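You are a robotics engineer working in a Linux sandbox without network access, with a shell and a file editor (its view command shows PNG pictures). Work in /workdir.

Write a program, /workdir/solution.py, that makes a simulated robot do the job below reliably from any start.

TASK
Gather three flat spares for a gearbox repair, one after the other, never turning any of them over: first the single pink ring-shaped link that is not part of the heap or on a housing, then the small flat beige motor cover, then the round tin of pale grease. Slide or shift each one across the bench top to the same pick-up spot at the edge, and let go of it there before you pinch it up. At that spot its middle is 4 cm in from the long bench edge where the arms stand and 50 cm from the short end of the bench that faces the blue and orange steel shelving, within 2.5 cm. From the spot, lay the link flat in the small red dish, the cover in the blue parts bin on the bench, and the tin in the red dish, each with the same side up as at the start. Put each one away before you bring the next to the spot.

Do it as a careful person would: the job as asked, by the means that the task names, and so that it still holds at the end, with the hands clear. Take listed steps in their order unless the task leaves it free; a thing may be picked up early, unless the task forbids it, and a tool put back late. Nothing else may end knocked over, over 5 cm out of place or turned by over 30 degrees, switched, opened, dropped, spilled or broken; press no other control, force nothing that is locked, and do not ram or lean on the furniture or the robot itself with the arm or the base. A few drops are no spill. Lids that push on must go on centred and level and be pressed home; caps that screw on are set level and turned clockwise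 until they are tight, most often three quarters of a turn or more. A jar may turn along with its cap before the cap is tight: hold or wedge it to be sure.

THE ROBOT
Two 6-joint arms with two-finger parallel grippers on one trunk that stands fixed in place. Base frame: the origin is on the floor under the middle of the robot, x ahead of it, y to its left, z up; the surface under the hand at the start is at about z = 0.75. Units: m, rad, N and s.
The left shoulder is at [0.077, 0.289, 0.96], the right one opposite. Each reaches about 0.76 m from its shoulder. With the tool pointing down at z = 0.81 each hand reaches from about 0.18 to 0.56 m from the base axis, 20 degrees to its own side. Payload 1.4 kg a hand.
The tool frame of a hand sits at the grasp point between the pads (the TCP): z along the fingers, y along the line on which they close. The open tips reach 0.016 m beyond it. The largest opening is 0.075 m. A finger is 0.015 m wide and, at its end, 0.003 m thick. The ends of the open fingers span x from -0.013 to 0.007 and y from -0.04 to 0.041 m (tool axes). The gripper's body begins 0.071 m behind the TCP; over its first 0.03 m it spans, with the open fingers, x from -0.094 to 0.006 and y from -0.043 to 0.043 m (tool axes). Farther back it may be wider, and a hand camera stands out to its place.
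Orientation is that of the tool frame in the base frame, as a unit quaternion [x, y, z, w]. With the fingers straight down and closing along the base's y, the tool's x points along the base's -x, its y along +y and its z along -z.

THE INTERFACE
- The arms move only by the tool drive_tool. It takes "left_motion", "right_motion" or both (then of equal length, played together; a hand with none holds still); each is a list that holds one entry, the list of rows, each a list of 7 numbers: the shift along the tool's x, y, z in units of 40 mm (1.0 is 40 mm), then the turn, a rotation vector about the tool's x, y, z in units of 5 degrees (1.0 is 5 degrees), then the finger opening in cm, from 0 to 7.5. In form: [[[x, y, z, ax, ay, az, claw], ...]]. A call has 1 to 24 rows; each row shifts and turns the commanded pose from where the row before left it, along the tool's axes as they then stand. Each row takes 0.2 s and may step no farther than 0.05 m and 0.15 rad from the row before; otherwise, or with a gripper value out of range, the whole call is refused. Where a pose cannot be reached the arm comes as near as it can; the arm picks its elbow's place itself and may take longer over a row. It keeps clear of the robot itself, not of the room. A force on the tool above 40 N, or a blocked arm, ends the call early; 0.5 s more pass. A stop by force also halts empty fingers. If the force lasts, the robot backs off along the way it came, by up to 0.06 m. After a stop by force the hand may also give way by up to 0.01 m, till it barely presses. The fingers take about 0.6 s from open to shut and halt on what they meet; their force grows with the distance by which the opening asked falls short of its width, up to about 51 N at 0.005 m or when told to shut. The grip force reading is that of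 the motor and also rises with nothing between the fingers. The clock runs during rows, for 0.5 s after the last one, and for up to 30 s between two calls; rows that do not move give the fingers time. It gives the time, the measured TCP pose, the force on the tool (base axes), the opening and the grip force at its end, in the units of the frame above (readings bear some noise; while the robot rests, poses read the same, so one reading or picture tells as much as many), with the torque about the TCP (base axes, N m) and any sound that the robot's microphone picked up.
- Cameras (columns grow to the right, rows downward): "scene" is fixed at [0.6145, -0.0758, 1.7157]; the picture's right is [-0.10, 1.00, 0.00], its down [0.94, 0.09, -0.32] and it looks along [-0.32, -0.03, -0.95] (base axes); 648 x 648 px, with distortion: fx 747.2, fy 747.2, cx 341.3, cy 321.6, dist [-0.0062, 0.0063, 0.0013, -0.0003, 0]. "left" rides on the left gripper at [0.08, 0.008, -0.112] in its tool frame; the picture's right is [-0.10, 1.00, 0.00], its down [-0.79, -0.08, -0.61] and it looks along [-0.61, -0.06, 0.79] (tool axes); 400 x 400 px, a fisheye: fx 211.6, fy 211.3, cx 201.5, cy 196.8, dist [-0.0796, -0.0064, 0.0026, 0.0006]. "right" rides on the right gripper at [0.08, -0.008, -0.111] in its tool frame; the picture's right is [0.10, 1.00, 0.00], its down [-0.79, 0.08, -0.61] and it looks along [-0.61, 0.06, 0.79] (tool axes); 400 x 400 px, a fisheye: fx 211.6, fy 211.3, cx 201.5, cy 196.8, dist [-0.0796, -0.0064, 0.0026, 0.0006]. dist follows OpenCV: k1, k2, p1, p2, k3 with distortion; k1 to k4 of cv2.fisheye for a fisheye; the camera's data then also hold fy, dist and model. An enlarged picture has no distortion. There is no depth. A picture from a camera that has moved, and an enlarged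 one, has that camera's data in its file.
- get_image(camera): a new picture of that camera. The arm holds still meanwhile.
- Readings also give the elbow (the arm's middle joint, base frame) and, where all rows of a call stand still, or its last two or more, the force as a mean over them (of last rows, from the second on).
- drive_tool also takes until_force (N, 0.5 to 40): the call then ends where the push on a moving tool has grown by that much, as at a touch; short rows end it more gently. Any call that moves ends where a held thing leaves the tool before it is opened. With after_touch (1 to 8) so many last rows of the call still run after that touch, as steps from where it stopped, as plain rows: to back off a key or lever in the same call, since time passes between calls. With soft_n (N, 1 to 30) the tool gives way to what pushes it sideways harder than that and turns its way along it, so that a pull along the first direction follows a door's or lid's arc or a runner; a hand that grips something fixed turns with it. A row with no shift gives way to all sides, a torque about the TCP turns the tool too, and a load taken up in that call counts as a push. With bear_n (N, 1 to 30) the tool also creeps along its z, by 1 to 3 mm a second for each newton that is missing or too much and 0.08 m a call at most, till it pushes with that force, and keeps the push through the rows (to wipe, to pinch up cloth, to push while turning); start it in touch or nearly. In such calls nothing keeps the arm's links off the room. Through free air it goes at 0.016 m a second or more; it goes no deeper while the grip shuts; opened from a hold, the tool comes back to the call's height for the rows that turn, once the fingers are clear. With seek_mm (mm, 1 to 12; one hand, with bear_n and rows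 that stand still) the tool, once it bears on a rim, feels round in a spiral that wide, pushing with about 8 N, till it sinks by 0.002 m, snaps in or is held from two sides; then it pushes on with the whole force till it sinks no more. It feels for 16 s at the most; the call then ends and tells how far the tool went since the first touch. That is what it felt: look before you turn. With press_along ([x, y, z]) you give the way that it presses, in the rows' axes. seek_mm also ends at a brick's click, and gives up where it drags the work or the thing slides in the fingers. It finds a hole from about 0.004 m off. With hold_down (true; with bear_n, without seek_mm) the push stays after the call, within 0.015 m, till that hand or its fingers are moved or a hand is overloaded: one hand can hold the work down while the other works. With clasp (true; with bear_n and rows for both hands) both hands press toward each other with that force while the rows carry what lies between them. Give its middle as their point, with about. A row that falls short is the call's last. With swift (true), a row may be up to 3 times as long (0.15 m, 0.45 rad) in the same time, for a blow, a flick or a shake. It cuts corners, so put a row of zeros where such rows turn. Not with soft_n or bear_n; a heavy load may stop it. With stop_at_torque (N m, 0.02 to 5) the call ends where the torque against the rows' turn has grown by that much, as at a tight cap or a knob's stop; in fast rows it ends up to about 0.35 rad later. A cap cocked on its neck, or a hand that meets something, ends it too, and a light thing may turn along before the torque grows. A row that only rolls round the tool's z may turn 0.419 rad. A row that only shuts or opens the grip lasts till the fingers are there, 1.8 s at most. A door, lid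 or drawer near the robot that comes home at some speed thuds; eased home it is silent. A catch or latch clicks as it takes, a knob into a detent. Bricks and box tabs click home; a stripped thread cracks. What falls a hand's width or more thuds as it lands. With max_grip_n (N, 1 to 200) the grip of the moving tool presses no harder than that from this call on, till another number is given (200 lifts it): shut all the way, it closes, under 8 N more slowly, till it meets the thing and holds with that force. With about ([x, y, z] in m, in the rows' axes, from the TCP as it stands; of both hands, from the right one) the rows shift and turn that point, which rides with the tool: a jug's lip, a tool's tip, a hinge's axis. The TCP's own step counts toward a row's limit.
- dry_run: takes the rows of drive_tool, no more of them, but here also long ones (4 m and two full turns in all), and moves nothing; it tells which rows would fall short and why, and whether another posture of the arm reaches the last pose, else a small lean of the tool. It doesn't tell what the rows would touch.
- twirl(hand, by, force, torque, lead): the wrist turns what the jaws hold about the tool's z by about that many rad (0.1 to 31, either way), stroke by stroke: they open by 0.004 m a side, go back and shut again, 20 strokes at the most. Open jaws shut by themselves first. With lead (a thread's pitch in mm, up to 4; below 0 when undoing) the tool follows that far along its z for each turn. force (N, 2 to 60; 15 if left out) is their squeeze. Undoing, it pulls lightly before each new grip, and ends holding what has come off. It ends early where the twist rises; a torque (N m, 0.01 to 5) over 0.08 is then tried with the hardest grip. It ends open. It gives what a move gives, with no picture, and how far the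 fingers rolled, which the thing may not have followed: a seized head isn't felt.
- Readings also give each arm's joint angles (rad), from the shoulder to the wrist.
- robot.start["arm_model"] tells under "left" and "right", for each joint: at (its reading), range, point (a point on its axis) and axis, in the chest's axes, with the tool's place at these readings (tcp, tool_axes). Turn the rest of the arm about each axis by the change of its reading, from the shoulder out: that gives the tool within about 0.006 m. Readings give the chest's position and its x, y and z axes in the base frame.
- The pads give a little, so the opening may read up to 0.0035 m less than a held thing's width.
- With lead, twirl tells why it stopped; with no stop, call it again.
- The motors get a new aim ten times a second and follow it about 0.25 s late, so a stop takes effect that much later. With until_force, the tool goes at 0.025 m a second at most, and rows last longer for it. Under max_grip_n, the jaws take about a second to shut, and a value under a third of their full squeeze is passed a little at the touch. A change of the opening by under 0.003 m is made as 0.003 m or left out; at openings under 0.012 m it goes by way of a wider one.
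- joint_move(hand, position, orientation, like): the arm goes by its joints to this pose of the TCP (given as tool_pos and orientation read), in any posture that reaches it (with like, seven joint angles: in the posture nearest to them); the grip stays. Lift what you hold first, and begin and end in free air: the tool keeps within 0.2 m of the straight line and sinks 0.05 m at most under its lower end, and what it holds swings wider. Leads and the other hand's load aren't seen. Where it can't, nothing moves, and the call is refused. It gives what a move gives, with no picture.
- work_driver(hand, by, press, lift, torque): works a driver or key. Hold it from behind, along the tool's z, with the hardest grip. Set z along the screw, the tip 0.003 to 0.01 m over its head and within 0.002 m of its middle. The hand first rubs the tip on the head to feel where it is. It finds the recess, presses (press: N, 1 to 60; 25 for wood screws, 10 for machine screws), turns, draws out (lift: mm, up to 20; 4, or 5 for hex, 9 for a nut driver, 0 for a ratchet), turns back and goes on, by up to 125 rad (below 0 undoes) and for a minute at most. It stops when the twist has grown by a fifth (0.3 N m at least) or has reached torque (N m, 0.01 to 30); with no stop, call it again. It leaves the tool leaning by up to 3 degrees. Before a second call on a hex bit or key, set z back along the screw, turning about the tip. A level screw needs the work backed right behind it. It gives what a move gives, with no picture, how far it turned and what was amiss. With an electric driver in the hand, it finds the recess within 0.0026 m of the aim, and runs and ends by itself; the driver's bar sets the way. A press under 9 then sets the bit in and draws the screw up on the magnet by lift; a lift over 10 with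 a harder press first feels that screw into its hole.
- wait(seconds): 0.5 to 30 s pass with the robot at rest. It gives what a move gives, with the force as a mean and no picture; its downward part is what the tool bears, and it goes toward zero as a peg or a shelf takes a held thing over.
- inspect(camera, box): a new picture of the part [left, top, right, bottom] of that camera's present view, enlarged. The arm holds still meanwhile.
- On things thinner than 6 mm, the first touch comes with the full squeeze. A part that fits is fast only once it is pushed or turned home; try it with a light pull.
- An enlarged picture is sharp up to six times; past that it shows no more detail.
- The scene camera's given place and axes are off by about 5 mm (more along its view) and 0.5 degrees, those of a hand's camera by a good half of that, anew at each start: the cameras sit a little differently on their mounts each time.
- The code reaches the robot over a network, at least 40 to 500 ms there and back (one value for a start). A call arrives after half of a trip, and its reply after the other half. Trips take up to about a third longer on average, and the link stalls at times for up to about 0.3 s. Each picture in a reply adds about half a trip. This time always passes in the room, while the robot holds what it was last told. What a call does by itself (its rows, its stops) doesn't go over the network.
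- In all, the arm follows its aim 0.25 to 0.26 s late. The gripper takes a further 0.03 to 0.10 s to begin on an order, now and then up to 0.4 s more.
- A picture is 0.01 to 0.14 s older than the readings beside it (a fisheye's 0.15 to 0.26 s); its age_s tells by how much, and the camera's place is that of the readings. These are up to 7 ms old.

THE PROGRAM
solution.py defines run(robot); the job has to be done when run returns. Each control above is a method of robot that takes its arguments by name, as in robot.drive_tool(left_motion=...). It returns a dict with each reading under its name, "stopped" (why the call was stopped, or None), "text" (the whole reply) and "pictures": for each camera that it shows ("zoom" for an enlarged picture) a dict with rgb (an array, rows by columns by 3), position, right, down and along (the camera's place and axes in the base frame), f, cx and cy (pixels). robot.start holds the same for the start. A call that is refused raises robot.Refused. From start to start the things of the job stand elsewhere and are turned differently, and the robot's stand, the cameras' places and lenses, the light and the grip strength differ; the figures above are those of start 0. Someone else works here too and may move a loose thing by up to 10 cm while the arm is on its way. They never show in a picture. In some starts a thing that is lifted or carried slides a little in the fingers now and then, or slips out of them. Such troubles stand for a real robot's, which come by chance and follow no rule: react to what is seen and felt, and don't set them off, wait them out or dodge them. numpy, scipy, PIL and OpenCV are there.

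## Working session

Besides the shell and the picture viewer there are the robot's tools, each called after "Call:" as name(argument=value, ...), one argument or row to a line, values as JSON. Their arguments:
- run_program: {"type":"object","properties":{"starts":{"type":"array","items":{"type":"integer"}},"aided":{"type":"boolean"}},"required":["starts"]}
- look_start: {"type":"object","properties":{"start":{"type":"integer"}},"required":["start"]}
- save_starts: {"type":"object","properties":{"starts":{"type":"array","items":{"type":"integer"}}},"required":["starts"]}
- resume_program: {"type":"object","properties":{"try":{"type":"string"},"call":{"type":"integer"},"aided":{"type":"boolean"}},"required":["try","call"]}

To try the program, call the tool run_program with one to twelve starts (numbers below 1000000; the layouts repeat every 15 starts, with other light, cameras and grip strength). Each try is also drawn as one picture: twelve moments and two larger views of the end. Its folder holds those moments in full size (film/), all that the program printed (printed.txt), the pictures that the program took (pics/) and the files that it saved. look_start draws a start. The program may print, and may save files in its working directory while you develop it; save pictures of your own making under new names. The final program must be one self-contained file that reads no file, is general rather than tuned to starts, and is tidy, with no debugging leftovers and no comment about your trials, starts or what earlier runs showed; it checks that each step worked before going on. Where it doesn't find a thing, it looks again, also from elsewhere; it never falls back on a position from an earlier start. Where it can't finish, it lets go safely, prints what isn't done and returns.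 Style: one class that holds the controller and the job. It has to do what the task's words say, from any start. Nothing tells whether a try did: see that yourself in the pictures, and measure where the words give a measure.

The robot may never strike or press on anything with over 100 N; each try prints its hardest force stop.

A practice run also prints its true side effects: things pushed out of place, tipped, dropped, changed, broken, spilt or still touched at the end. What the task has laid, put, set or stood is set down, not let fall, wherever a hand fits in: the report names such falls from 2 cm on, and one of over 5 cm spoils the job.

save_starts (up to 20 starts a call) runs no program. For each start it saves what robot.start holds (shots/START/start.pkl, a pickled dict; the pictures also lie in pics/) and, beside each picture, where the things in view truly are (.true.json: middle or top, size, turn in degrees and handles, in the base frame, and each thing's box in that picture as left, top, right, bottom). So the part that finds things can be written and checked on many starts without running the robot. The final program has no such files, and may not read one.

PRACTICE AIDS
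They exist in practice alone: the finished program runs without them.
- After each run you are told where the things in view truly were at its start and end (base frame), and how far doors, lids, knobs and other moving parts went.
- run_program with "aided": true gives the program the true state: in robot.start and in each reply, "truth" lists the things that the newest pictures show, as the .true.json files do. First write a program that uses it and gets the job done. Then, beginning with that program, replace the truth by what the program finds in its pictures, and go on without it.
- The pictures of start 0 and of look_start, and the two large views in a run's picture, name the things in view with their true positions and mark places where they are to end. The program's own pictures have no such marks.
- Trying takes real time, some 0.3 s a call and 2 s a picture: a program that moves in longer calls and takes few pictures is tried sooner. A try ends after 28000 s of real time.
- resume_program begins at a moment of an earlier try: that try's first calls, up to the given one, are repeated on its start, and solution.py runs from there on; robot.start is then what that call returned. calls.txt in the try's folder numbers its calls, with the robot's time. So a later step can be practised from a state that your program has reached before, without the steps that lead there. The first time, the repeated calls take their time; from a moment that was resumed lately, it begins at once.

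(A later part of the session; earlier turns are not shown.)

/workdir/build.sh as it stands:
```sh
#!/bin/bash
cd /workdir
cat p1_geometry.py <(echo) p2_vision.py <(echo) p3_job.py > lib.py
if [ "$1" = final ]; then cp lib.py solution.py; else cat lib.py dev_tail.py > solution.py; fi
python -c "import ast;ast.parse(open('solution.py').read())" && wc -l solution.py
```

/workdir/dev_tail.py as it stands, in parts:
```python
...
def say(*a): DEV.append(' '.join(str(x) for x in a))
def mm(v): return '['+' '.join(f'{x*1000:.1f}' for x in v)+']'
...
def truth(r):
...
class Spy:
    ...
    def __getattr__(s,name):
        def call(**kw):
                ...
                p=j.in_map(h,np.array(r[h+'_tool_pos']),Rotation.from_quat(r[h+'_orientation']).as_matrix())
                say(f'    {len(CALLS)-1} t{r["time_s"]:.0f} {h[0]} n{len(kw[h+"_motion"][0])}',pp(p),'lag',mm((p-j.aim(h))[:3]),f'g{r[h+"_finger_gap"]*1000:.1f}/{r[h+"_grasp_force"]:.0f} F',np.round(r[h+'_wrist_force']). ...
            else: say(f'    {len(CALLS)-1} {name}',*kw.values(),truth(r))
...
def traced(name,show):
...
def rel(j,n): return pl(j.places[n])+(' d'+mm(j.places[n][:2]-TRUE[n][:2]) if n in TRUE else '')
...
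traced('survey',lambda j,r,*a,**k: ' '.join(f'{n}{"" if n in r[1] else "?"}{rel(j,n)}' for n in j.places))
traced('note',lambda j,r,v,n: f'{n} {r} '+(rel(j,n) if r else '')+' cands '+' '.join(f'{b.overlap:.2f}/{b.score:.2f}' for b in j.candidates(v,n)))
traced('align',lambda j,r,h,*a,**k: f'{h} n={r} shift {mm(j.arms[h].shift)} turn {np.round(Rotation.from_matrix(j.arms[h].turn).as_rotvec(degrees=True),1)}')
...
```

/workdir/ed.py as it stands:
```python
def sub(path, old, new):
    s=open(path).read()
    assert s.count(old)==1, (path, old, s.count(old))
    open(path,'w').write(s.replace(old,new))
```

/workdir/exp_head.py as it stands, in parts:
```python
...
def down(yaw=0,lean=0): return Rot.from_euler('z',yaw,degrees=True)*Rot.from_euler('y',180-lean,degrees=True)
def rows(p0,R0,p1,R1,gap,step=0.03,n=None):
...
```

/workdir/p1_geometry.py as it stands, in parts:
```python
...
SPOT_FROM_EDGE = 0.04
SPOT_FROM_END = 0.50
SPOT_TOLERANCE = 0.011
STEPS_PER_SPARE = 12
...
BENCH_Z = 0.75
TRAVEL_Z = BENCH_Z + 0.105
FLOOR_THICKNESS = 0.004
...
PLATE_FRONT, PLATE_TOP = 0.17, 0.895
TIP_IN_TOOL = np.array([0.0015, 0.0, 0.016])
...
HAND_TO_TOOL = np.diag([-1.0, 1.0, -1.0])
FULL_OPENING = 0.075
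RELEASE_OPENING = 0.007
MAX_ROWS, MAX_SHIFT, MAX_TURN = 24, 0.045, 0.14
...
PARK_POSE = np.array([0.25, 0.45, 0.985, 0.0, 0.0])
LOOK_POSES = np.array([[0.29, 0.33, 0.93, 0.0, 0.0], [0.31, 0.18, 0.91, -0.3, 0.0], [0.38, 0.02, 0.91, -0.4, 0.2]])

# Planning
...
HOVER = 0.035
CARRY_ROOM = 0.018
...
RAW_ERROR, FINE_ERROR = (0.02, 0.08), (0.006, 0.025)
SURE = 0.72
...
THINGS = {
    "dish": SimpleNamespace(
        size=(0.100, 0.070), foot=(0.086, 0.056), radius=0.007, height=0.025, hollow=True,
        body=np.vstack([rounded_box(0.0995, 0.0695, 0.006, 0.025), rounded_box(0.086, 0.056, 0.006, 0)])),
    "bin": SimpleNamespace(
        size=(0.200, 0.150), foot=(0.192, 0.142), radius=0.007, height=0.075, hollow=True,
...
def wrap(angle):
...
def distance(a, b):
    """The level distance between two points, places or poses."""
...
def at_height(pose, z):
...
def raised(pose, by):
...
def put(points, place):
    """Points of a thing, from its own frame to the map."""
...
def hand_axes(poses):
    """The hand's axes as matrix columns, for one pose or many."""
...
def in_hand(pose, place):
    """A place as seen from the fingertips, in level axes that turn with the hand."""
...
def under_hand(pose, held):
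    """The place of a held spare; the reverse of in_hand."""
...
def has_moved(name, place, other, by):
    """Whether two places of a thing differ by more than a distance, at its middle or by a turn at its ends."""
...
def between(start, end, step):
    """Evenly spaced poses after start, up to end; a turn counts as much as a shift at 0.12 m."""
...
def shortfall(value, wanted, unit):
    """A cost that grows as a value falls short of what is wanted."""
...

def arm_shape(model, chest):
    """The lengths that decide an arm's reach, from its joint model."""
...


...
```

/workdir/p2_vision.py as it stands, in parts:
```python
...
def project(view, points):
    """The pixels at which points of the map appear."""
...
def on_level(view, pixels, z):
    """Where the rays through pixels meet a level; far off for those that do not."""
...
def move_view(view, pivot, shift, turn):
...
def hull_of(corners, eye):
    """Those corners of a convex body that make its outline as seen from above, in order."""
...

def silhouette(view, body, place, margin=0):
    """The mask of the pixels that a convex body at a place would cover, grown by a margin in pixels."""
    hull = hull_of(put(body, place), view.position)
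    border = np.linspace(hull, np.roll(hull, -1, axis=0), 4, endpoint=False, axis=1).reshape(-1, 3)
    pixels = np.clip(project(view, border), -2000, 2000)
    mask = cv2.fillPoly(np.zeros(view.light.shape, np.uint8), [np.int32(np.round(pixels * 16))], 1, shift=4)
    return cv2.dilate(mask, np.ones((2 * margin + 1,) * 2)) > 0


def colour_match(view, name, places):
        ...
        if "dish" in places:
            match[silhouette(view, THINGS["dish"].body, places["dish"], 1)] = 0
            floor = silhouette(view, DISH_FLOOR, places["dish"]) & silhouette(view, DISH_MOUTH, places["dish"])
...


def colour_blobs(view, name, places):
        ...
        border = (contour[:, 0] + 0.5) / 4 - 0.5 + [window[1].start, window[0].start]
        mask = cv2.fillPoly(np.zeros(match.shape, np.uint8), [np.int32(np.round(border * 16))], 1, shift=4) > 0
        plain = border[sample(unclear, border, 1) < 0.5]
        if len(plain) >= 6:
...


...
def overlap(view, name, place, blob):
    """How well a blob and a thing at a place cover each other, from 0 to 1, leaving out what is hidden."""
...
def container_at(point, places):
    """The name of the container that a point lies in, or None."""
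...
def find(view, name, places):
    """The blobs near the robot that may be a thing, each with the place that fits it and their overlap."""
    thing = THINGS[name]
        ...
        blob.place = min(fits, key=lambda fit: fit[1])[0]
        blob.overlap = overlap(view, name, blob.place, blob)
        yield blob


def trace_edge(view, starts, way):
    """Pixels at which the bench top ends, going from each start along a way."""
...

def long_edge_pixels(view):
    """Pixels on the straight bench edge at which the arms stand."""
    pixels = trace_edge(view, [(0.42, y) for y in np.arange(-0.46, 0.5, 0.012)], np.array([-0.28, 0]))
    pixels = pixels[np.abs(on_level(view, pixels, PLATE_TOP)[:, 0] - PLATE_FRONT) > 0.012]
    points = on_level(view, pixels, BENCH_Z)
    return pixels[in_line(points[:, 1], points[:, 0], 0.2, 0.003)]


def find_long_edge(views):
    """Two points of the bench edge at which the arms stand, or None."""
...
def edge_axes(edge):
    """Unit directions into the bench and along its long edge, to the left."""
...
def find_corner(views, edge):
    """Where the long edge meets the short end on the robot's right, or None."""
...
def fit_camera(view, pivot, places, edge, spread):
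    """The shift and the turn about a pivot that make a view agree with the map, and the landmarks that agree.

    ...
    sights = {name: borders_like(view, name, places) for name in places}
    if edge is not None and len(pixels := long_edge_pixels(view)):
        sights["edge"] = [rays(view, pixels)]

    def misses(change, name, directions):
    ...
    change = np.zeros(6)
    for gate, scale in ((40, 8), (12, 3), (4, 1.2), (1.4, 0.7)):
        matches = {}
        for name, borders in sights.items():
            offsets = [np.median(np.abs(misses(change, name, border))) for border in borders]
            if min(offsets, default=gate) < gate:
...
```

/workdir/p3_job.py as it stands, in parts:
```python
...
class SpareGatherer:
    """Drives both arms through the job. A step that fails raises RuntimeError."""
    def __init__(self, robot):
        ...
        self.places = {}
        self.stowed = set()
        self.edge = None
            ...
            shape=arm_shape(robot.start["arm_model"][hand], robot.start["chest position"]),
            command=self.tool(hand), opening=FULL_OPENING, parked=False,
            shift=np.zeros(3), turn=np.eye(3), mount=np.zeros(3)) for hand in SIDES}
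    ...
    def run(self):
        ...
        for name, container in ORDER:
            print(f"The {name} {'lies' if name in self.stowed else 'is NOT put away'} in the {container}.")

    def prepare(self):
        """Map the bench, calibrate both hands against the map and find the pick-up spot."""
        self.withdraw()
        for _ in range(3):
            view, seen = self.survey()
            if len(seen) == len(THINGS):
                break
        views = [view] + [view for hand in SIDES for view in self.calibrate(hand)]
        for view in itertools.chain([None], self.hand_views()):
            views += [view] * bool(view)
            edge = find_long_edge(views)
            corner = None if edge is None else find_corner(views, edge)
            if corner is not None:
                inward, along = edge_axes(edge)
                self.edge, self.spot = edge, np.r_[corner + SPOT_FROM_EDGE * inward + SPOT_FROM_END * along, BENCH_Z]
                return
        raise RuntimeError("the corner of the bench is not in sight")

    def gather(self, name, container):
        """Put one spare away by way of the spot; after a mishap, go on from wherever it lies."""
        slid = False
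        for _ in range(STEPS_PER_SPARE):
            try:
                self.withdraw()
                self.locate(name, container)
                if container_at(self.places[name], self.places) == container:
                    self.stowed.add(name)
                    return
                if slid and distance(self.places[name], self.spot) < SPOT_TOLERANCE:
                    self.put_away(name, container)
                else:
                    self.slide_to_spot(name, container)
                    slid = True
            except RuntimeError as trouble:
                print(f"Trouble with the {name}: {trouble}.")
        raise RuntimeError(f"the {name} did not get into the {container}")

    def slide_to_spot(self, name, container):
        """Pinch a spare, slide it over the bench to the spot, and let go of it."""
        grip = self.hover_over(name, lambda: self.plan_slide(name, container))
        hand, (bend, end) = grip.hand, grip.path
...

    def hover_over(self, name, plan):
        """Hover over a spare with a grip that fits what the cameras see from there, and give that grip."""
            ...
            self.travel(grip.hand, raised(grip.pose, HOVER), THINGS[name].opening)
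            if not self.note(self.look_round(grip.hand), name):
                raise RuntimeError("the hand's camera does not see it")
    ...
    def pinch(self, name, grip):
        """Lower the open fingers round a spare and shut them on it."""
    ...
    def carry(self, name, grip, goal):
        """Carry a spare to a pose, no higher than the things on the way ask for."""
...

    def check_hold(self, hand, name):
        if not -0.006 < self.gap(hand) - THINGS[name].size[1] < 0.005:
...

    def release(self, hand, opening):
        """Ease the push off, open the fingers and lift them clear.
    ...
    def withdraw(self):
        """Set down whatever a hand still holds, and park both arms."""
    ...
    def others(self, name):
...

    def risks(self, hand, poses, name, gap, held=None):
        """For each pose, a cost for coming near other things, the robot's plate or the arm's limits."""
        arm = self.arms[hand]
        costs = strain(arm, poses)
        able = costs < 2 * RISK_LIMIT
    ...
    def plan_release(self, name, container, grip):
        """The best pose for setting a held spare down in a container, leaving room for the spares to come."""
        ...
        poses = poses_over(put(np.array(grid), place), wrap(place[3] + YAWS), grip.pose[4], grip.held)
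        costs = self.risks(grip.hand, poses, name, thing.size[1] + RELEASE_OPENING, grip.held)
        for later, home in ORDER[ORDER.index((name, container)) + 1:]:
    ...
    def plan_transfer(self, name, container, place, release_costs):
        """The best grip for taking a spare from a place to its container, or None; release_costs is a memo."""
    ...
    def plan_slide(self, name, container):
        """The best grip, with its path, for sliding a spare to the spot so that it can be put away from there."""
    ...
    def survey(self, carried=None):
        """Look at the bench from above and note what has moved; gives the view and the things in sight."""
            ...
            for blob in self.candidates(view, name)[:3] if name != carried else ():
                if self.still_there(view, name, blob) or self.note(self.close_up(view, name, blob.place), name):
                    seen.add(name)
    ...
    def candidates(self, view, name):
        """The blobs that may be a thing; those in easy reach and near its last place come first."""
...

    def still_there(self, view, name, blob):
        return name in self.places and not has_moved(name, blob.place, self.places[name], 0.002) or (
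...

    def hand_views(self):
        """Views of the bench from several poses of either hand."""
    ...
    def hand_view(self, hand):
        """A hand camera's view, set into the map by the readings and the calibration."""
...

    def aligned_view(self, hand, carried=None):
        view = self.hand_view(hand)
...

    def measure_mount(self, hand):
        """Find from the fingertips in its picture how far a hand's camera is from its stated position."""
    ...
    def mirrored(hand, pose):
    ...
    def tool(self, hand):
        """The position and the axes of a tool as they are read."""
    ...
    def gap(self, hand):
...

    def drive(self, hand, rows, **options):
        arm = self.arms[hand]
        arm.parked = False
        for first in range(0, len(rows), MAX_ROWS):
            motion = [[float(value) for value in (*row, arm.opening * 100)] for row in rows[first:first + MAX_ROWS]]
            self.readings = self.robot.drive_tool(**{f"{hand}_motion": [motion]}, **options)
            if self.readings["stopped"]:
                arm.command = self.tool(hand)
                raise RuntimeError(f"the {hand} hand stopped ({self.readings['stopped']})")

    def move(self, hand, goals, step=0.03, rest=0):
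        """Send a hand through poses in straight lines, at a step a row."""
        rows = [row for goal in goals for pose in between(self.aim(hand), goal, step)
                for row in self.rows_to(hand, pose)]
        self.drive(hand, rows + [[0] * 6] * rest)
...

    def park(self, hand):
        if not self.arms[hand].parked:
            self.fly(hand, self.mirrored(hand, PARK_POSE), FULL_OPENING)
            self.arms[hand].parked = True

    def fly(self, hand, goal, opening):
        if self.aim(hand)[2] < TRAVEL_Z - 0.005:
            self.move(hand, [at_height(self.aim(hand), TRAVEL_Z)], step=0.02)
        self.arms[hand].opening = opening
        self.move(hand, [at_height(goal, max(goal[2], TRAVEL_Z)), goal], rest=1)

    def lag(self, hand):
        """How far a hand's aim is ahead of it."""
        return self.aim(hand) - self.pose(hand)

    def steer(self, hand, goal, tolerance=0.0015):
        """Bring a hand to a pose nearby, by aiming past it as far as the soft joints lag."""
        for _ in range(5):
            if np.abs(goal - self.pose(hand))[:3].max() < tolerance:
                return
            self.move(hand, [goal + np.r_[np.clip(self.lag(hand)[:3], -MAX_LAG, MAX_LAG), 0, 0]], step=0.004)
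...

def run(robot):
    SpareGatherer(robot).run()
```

```bash
cd /workdir && python - <<'EOF'
from ed import sub
# ---- geometry: wrist limit
s=open('p1_geometry.py').read()
a=s.index('def arm_shape')
s=s[:a]+'''def aloft(poses):
    """Poses brought up to the height of travel, with the heels no lower than the tips."""
    return np.maximum(poses, [-np.inf, -np.inf, TRAVEL_Z, -np.inf, 0])


def arm_shape(model, chest):
    """The lengths and the wrist's limit that decide an arm's reach, from its joint model."""
    points, axes = np.array(model["point"]), np.array(model["axis"])
    wrist = points[6] + axes[6] * ((points[5] - points[6]) @ axes[6])
    links = np.array([points[3] - points[1], points[4] - points[3], wrist - points[4]])
    lengths = np.linalg.norm(links, axis=1)
    return SimpleNamespace(
        base=points[0, :2] + chest[:2],
        shoulder=(distance(points[1], points[0]), points[1, 2] + chest[2]),
        lengths=lengths,
        wrist=HAND_TO_TOOL @ (np.array(model["tool_axes"]) @ (wrist - model["tcp"]) - TIP_IN_TOOL),
        max_bend=np.arccos(links[1] @ links[2] / lengths[1:].prod()) + model["range"][4][1] - model["at"][4])


def posture(arm, poses):
    """For each pose: the share of its full length to which an arm stretches, and its wrist's bend and roll."""
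    shape, axes = arm.shape, arm.turn.T @ hand_axes(poses)
    upper, fore, last = shape.lengths
    wrist = poses[:, :3] - arm.shift + axes @ shape.wrist
    outward = wrist[:, :2] - shape.base
    radius = np.linalg.norm(outward, axis=1)
    tilt = np.arctan2((axes[:, :2, 2] * outward).sum(axis=1) / radius, axes[:, 2, 2])
    out, up = radius + last * np.sin(tilt) - shape.shoulder[0], wrist[:, 2] + last * np.cos(tilt) - shape.shoulder[1]
    span = np.hypot(out, up)
    dip = np.arccos(np.minimum((fore ** 2 + span ** 2 - upper ** 2) / (2 * fore * span), 1)) - np.arctan2(up, out)
    yaws = poses[:, 3] - np.arctan2(arm.turn[1, 0], arm.turn[0, 0])
    return span / (upper + fore), np.pi / 2 + tilt - dip, yaws - np.arctan2(outward[:, 1], outward[:, 0])


def strain(arm, poses, rise):
    """For each pose, a cost for coming near the arm's limits: there, after a plumb rise, or aloft."""
    stretch, _, roll = posture(arm, poses)
    bend = posture(arm, poses + [0, 0, rise, 0, 0])[1]
    return (shortfall(1 - stretch, 0.07, 0.02) + shortfall(1 - posture(arm, aloft(poses))[0], 0.04, 0.015)
            + shortfall(arm.shape.max_bend - bend, 0.13, 0.025)
            + shortfall(-np.abs(roll), -np.radians(92), np.radians(7)))
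'''
open('p1_geometry.py','w').write(s)
sub('p1_geometry.py','''LOOK_POSES = np.array([[0.29, 0.33, 0.93, 0.0, 0.0], [0.31, 0.18, 0.91, -0.3, 0.0], [0.38, 0.02, 0.91, -0.4, 0.2]])''',
'''LOOK_POSES = np.array([[0.29, 0.33, 0.93, 0.0, 0.0], [0.31, 0.18, 0.91, -0.3, 0.0],
                       [0.42, 0.14, 0.98, 0.0, 0.5], [0.40, 0.0, 0.91, -0.4, 0.3]])''')

# ---- vision
sub('p2_vision.py','''def long_edge_pixels(view):
    """Pixels on the straight bench edge at which the arms stand."""
    pixels = trace_edge(view, [(0.42, y) for y in np.arange(-0.46, 0.5, 0.012)], np.array([-0.28, 0]))
    pixels = pixels[np.abs(on_level(view, pixels, PLATE_TOP)[:, 0] - PLATE_FRONT) > 0.012]
    points = on_level(view, pixels, BENCH_Z)
''','''def long_edge_pixels(view, edge=None):
    """Pixels on the straight bench edge at which the arms stand; near that edge, once it is known."""
    pixels = trace_edge(view, [(0.42, y) for y in np.arange(-0.46, 0.5, 0.012)], np.array([-0.28, 0]))
    pixels = pixels[np.abs(on_level(view, pixels, PLATE_TOP)[:, 0] - PLATE_FRONT) > 0.012]
    if edge is not None:
        pixels = pixels[np.abs((on_level(view, pixels, BENCH_Z) - edge[0])[:, :2] @ edge_axes(edge)[0]) < 0.02]
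    points = on_level(view, pixels, BENCH_Z)
''')
sub('p2_vision.py','len(pixels := long_edge_pixels(view))','len(pixels := long_edge_pixels(view, edge))')
sub('p2_vision.py','[np.median(np.abs(misses(change, name, border))) for border in borders]','[np.percentile(np.abs(misses(change, name, border)), 35) for border in borders]')
sub('p2_vision.py','((40, 8), (12, 3), (4, 1.2), (1.4, 0.7))','((32, 8), (9, 3), (3, 1.2), (1, 0.7))')
sub('p2_vision.py','''def silhouette(view, body, place, margin=0):
    """The mask of the pixels that a convex body at a place would cover, grown by a margin in pixels."""
    hull = hull_of(put(body, place), view.position)
    border = np.linspace(hull, np.roll(hull, -1, axis=0), 4, endpoint=False, axis=1).reshape(-1, 3)
    pixels = np.clip(project(view, border), -2000, 2000)
    mask = cv2.fillPoly(np.zeros(view.light.shape, np.uint8), [np.int32(np.round(pixels * 16))], 1, shift=4)
    return cv2.dilate(mask, np.ones((2 * margin + 1,) * 2)) > 0
''','''def contour_of(view, body, place):
    """Pixels round a convex body at a place, also beyond the picture."""
    hull = hull_of(put(body, place), view.position)
    border = np.linspace(hull, np.roll(hull, -1, axis=0), 4, endpoint=False, axis=1).reshape(-1, 3)
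    return np.float32(np.clip(project(view, border), -2000, 2000))


def mask_of(view, contour):
    return cv2.fillPoly(np.zeros(view.light.shape, np.uint8), [np.int32(np.round(contour * 16))], 1, shift=4) > 0


def silhouette(view, body, place):
    return mask_of(view, contour_of(view, body, place))
''')
sub('p2_vision.py','''match[silhouette(view, THINGS["dish"].body, places["dish"], 1)] = 0''','''match[ndimage.binary_dilation(silhouette(view, THINGS["dish"].body, places["dish"]), np.ones((3, 3)))] = 0''')
sub('p2_vision.py','''        mask = cv2.fillPoly(np.zeros(match.shape, np.uint8), [np.int32(np.round(border * 16))], 1, shift=4) > 0
''','''        mask = mask_of(view, border)
''')
sub('p2_vision.py','''    """The blobs near the robot that may be a thing, each with the place that fits it and their overlap."""''',
'''    """The blobs near the robot that may be a thing, each with the place that fits it best.

    overlap tells how well they cover each other, and share how much of the thing would be in sight there.
    """''')
sub('p2_vision.py','''        blob.overlap = overlap(view, name, blob.place, blob)
''','''        blob.overlap = overlap(view, name, blob.place, blob)
        contour = contour_of(view, thing.body, blob.place)
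        blob.share = np.count_nonzero(mask_of(view, contour) & ~view.dark) / cv2.contourArea(contour)
''')

# ---- job
s=open('p3_job.py').read()
def block(start,end,new):
    global s
    a=s.index(start); b=s.index(end,a); s=s[:a]+new+s[b:]
block('    def prepare(self):','    def hover_over','''    def prepare(self):
        """Map the bench, calibrate both hands against the map and find the pick-up spot."""
        self.withdraw()
        views = [self.survey()[0], *self.calibrate("left"), *self.calibrate("right")]
        more_views = self.hand_views()
        while (edge := find_long_edge(views)) is None or (corner := find_corner(views, edge)) is None:
            views.append(next(more_views, None))
            if views[-1] is None:
                raise RuntimeError("the corner of the bench is not in sight")
        inward, along = edge_axes(edge)
        self.edge, self.spot = edge, np.r_[corner + SPOT_FROM_EDGE * inward + SPOT_FROM_END * along, BENCH_Z]

    def gather(self, name, container):
        """Put one spare away by way of the spot; after a mishap, go on from wherever it lies."""
        slid = False
        for _ in range(STEPS_PER_SPARE):
            try:
                self.withdraw()
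                self.locate({name, container} | THINGS.keys() - self.places.keys())
                if self.is_in(name, container):
                    return
                self.set_down.discard(name)
                if slid and distance(self.places[name], self.spot) < SPOT_TOLERANCE:
                    self.put_away(name, container)
                else:
                    self.slide_to_spot(name, container)
                    slid = True
            except RuntimeError as trouble:
                print(f"Trouble with the {name}: {trouble}.")
        raise RuntimeError(f"the {name} did not get into the {container}")

    def is_in(self, name, container):
        return name in self.places and container_at(self.places[name], self.places) == container

    def slide_to_spot(self, name, container):
        """Pinch a spare, slide it over the bench to the spot, and let go of it."""
        grip = self.hover_over(name, lambda: self.plan_slide(name, container))
        hand, arm, (bend, end) = grip.hand, self.arms[grip.hand], grip.path
        poses = [*between(grip.pose, bend, 0.016), *between(bend, end, 0.016)]
        self.pinch(name, grip)
        floor = self.pose(hand)[2] - arm.shift[2]
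        self.move(hand, [raised(self.pose(hand), -0.001)])
        for count, pose in enumerate(poses + [end] * 4, 1 - len(poses)):
            self.drag(hand, pose, floor + arm.shift[2])
            self.places[name] = at_height(under_hand(self.pose(hand), grip.held), BENCH_Z)
            self.check_hold(hand, name)
            if count % 5 == 0:
                self.aligned_view(hand, carried=name)
            if count >= 0 and distance(self.pose(hand), end) < 0.003:
                break
        self.move(hand, [raised(self.pose(hand), -0.003)])
        self.touch(hand, floor + arm.shift[2])
        self.release(hand, THINGS[name].opening)

    def put_away(self, name, container):
        """Pinch a spare up from the spot and set it down in its container."""
        grip = self.hover_over(name, lambda: self.plan_transfer(name, container, self.places[name], {}))
        if distance(self.places[name], self.spot) > SPOT_TOLERANCE + 0.004:
            raise RuntimeError("it is no longer at the spot")
        hand = grip.hand
        self.pinch(name, grip)
        try:
            goal = self.bring_over(name, container, grip)
            self.lower(hand, goal, 0.012)
            self.touch(hand, goal[2])
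            self.check_hold(hand, name)
        except RuntimeError:
            if self.holds(hand, name):
                self.carry(name, grip, raised(grip.pose, CARRY_ROOM))
            raise
        self.places[name] = under_hand(self.pose(hand), grip.held)
        self.release(hand, self.gap(hand) + RELEASE_OPENING + 0.002)
        self.set_down.add(name)
        self.move(hand, [at_height(self.aim(hand), BENCH_Z + THINGS[container].height + HOVER)])
        self.note(self.aligned_view(hand, carried=name), name)

    def bring_over(self, name, container, grip):
        """Carry a spare over its container, as the cameras see it from there; gives the pose for setting down."""
        for _ in range(4):
            goal, before = self.plan_release(name, container, grip).pose, dict(self.places)
            self.carry(name, grip, raised(goal, THINGS[container].height + CARRY_ROOM - FLOOR_THICKNESS))
            view, seen = self.look_round(grip.hand, carried=name)
            if container not in {*seen, *view.landmarks}:
                raise RuntimeError(f"the {container} is not under the hand")
            if not has_moved(container, before[container], self.places[container], 0.003):
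                return goal
        raise RuntimeError(f"the {container} does not stay in its place")

''')
s=s.replace('if not self.note(self.look_round(grip.hand), name):','if not self.note(self.look_round(grip.hand)[0], name):')
block('    def check_hold','    def release','''    def holds(self, hand, name):
        return -0.006 < self.gap(hand) - THINGS[name].size[1] < 0.005

    def check_hold(self, hand, name):
        if not self.holds(hand, name):
            raise RuntimeError("the fingers do not hold it")

''')
s=s.replace('''    def risks(self, hand, poses, name, gap, held=None):''','''    def risks(self, hand, poses, name, gap, held=None, rise=HOVER):''')
s=s.replace('costs = strain(arm, poses)','costs = strain(arm, poses, rise)')
s=s.replace('thing.size[1] + RELEASE_OPENING, grip.held)','thing.size[1] + RELEASE_OPENING, grip.held, box.height + HOVER)')
block('    def still_there','    def hand_views','''    def still_there(self, view, name, blob, slack):
        """Whether a blob shows a thing at the place that is known."""
        if name not in self.places:
            return False
        return (not has_moved(name, blob.place, self.places[name], slack)
                or overlap(view, name, self.places[name], blob) > blob.overlap - 0.03)

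    def note(self, view, name, slack=0.0):
        """Whether a thing surely shows in a view; its place is taken from there unless it is within the slack."""
        for blob in self.candidates(view, name):
            if slack and self.still_there(view, name, blob, slack):
                return True
            if blob.overlap > SURE and blob.share > SURE:
                self.update(name, blob.place)
                return True
        return False

    def update(self, name, place):
        """Give a thing a new place; a container takes along what lies in it."""
        for other in self.others(name):
            if self.is_in(other, name):
                old = self.places[name]
                yaw = old[3] + wrap(2 * (place[3] - old[3])) / 2
                self.places[other] = under_hand(np.r_[place[:3], yaw], in_hand(old, self.places[other]))
        self.places[name] = place

    def locate(self, names):
        """Find things from above, or else with the hands' cameras; what was set down may lie hidden."""
        missing = names - self.set_down - self.survey()[1]
        if missing:
            missing -= self.survey()[1]
        views = self.hand_views()
        while missing and (view := next(views, None)):
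            missing = {other for other in missing if not self.note(view, other)}
        if missing:
            raise RuntimeError(f"the {' and the '.join(missing)} cannot be seen")

    def look_round(self, hand, carried=None):
        """Note what has moved, from above and from a hand; gives the hand's view and the things in sight."""
        seen = self.survey(carried)[1]
        view = self.aligned_view(hand, carried)
        for name, place in self.others(carried).items():
            near = distance(place, view.position) < THINGS[name].size[0] / 2 + 0.15
            if name not in seen and near and self.note(view, name, 0.004):
                seen.add(name)
        return view, seen

''')
s=s.replace('self.still_there(view, name, blob) or','self.still_there(view, name, blob, 0.002) or')
block('    def aligned_view','    def measure_mount','''    def aligned_view(self, hand, carried=None, error=FINE_ERROR):
        """A hand camera's view fitted to the map by landmarks; the hand's calibration is corrected by that fit."""
        arm, view, pivot = self.arms[hand], self.hand_view(hand), self.pose(hand)[:3]
        places = {name: place for name, place in self.others(carried).items()
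                  if THINGS[name].hollow or not container_at(place, self.places)}
        shift, turn, view.landmarks = fit_camera(view, pivot, places, self.edge, error)
        move_view(view, pivot, shift, turn)
        arm.shift, arm.turn = arm.shift + shift, turn @ arm.turn
        return view

    def calibrate(self, hand):
        """Find how a hand's camera sits and how far its readings are from the map; gives two fitted views."""
        arm, views = self.arms[hand], []
        for pose in LOOK_POSES:
            self.travel(hand, self.mirrored(hand, pose), FULL_OPENING)
            if not arm.mount.any():
                self.measure_mount(hand)
            before = arm.shift, arm.turn
            view = self.aligned_view(hand, error=FINE_ERROR if views else RAW_ERROR)
            if len(view.landmarks) >= 3:
                views.append(view)
            else:
                arm.shift, arm.turn = before
            if len(views) == 2:
                return views
        if not views:
            raise RuntimeError(f"the {hand} hand's camera cannot be fitted to the bench")
        return views

''')
block('    def drive(','    def move(','''    def drive(self, hand, rows, **options):
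        """Play rows; where they are cut short or out of reach, the command is only roughly known after that."""
        arm = self.arms[hand]
        arm.parked = False
        for first in range(0, len(rows), MAX_ROWS):
            motion = [[float(value) for value in (*row, arm.opening * 100)] for row in rows[first:first + MAX_ROWS]]
            self.readings = self.robot.drive_tool(**{f"{hand}_motion": [motion]}, **options)
            if self.readings["stopped"] or any("out of reach" in key for key in self.readings):
                arm.command, arm.unsure = self.tool(hand), True
                break
        if self.readings["stopped"]:
            raise RuntimeError(f"the {hand} hand stopped ({self.readings['stopped']})")

''')
block('    def park(','    def lag(','''    def park(self, hand):
        """Take a hand out of the way; a command that is only roughly known is set anew there."""
        arm = self.arms[hand]
        if not arm.parked:
            self.fly(hand, self.mirrored(hand, PARK_POSE), FULL_OPENING)
        if arm.unsure:
            position, axes = arm.command
            self.readings = self.robot.joint_move(
                hand=hand, position=position.tolist(), orientation=Rotation.from_matrix(axes).as_quat().tolist(),
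                like=list(self.readings[f"{hand}_joint angles"]))
        arm.parked, arm.unsure = True, False

    def fly(self, hand, goal, opening):
        aim = self.aim(hand)
        if aim[2] < TRAVEL_Z - 0.005:
            self.move(hand, [at_height(aim, max(aim[2], BENCH_Z + HOVER)), aloft(aim)], step=0.02)
        self.arms[hand].opening = opening
        self.move(hand, [aloft(goal), goal], rest=1)

''')
s=s.replace('opening=FULL_OPENING, parked=False,','opening=FULL_OPENING, parked=False, unsure=False,')
s=s.replace('self.stowed = set()','self.set_down = set()')
s=s.replace('''{'lies' if name in self.stowed else 'is NOT put away'}''','''{'lies' if self.is_in(name, container) else 'is NOT put away'}''')
open('p3_job.py','w').write(s)

d=open('dev_tail.py').read()
a=d.index("traced('note'"); b=d.index("def run(robot)")
d=d[:a]+'''traced('note',lambda j,r,v,n,*a: f'{n} {a} {r} '+(rel(j,n) if r else '')+' cands '+' '.join(f'{b.overlap:.2f}/{b.share:.2f}/{b.score:.2f}' for b in j.candidates(v,n)))
_av=SpareGatherer.aligned_view
def aligned_view(j,h,*a,**k):
    s0=j.arms[h].shift; v=_av(j,h,*a,**k)
    say('   align',h,','.join(v.landmarks),'d',mm(j.arms[h].shift-s0),'shift',mm(j.arms[h].shift),'turn',np.round(Rotation.from_matrix(j.arms[h].turn).as_rotvec(degrees=True),1)); return v
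SpareGatherer.aligned_view=aligned_view
'''+d[b:]
d=d.replace("r['stopped'] or '',truth(r))","r['stopped'] or '',*['SHORT '+str(v) for k,v in r.items() if 'out of reach' in k],truth(r))")
open('dev_tail.py','w').write(d)
EOF
./build.sh dev; cat > t_bend.py <<'EOF'
import pickle, numpy as np, lib as S
from types import SimpleNamespace as N
from scipy.spatial.transform import Rotation
for run in ('runs/012_start4','runs/012_start5'):
    L=pickle.load(open(run+'/log.pkl','rb')); j=S.SpareGatherer(N(start=L[0][2])); e=[]
    for n,k,r in L:
        if n=='drive_tool':
            j.readings=r
            for h in S.SIDES:
                a=j.arms[h]; st,b,ro=S.posture(a,j.pose(h)[None]); q=r[h+'_joint angles']
                e.append((a.shape.max_bend-b[0]-(1.536-q[4]),1.536-q[4],q[5]))
    e=np.array(e); print(np.degrees(a.shape.max_bend),np.percentile(e,[0,5,50,95,100],axis=0).round(3))
EOF
python t_bend.py; python t_plan.py 0 15 | cut -c1-200
```

```text
1267 solution.py
101.70515127405072 [[-0.029  0.     1.37 ]
 [-0.021  0.055  1.482]
 [ 0.011  0.155  1.545]
 [ 0.014  1.314  1.569]
 [ 0.03   1.379  1.58 ]]
101.72464260337665 [[-0.063  0.004  1.44 ]
 [-0.047  0.112  1.494]
 [ 0.005  0.157  1.558]
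 [ 0.013  0.978  1.705]
 [ 0.019  1.156  1.738]]
0 spot [ 0.3 -0.1] {'dish': '[484 13 74 57]', 'bin': '[555 -252 183 57]'}Traceback (most recent call last):
  File "/workdir/t_plan.py", line 27, in <module>
    print(f'   {n:5s} {g.hand[0]} {pp(g.pose)} r{room0*1000:.0f} {pp(g.path[0])} {pp(g.path[1])} c{g.cost:.1f} {t1:.1f}s | {g2.hand[0]} {pp(g2.pose)} {pp(r.pose)} c{g2.cost:.1f} room {room*1000:.1f} st {stretch_and_roll(j.arms[g2.hand],r.pose[None])[0][0]:.2f} at {loc[0]*1000:.0f},{loc[1]*1000:.0f}')
                                                                                                                                                                                                           ^^^^^^^^^^^^^^^^
NameError: name 'stretch_and_roll' is not defined
```

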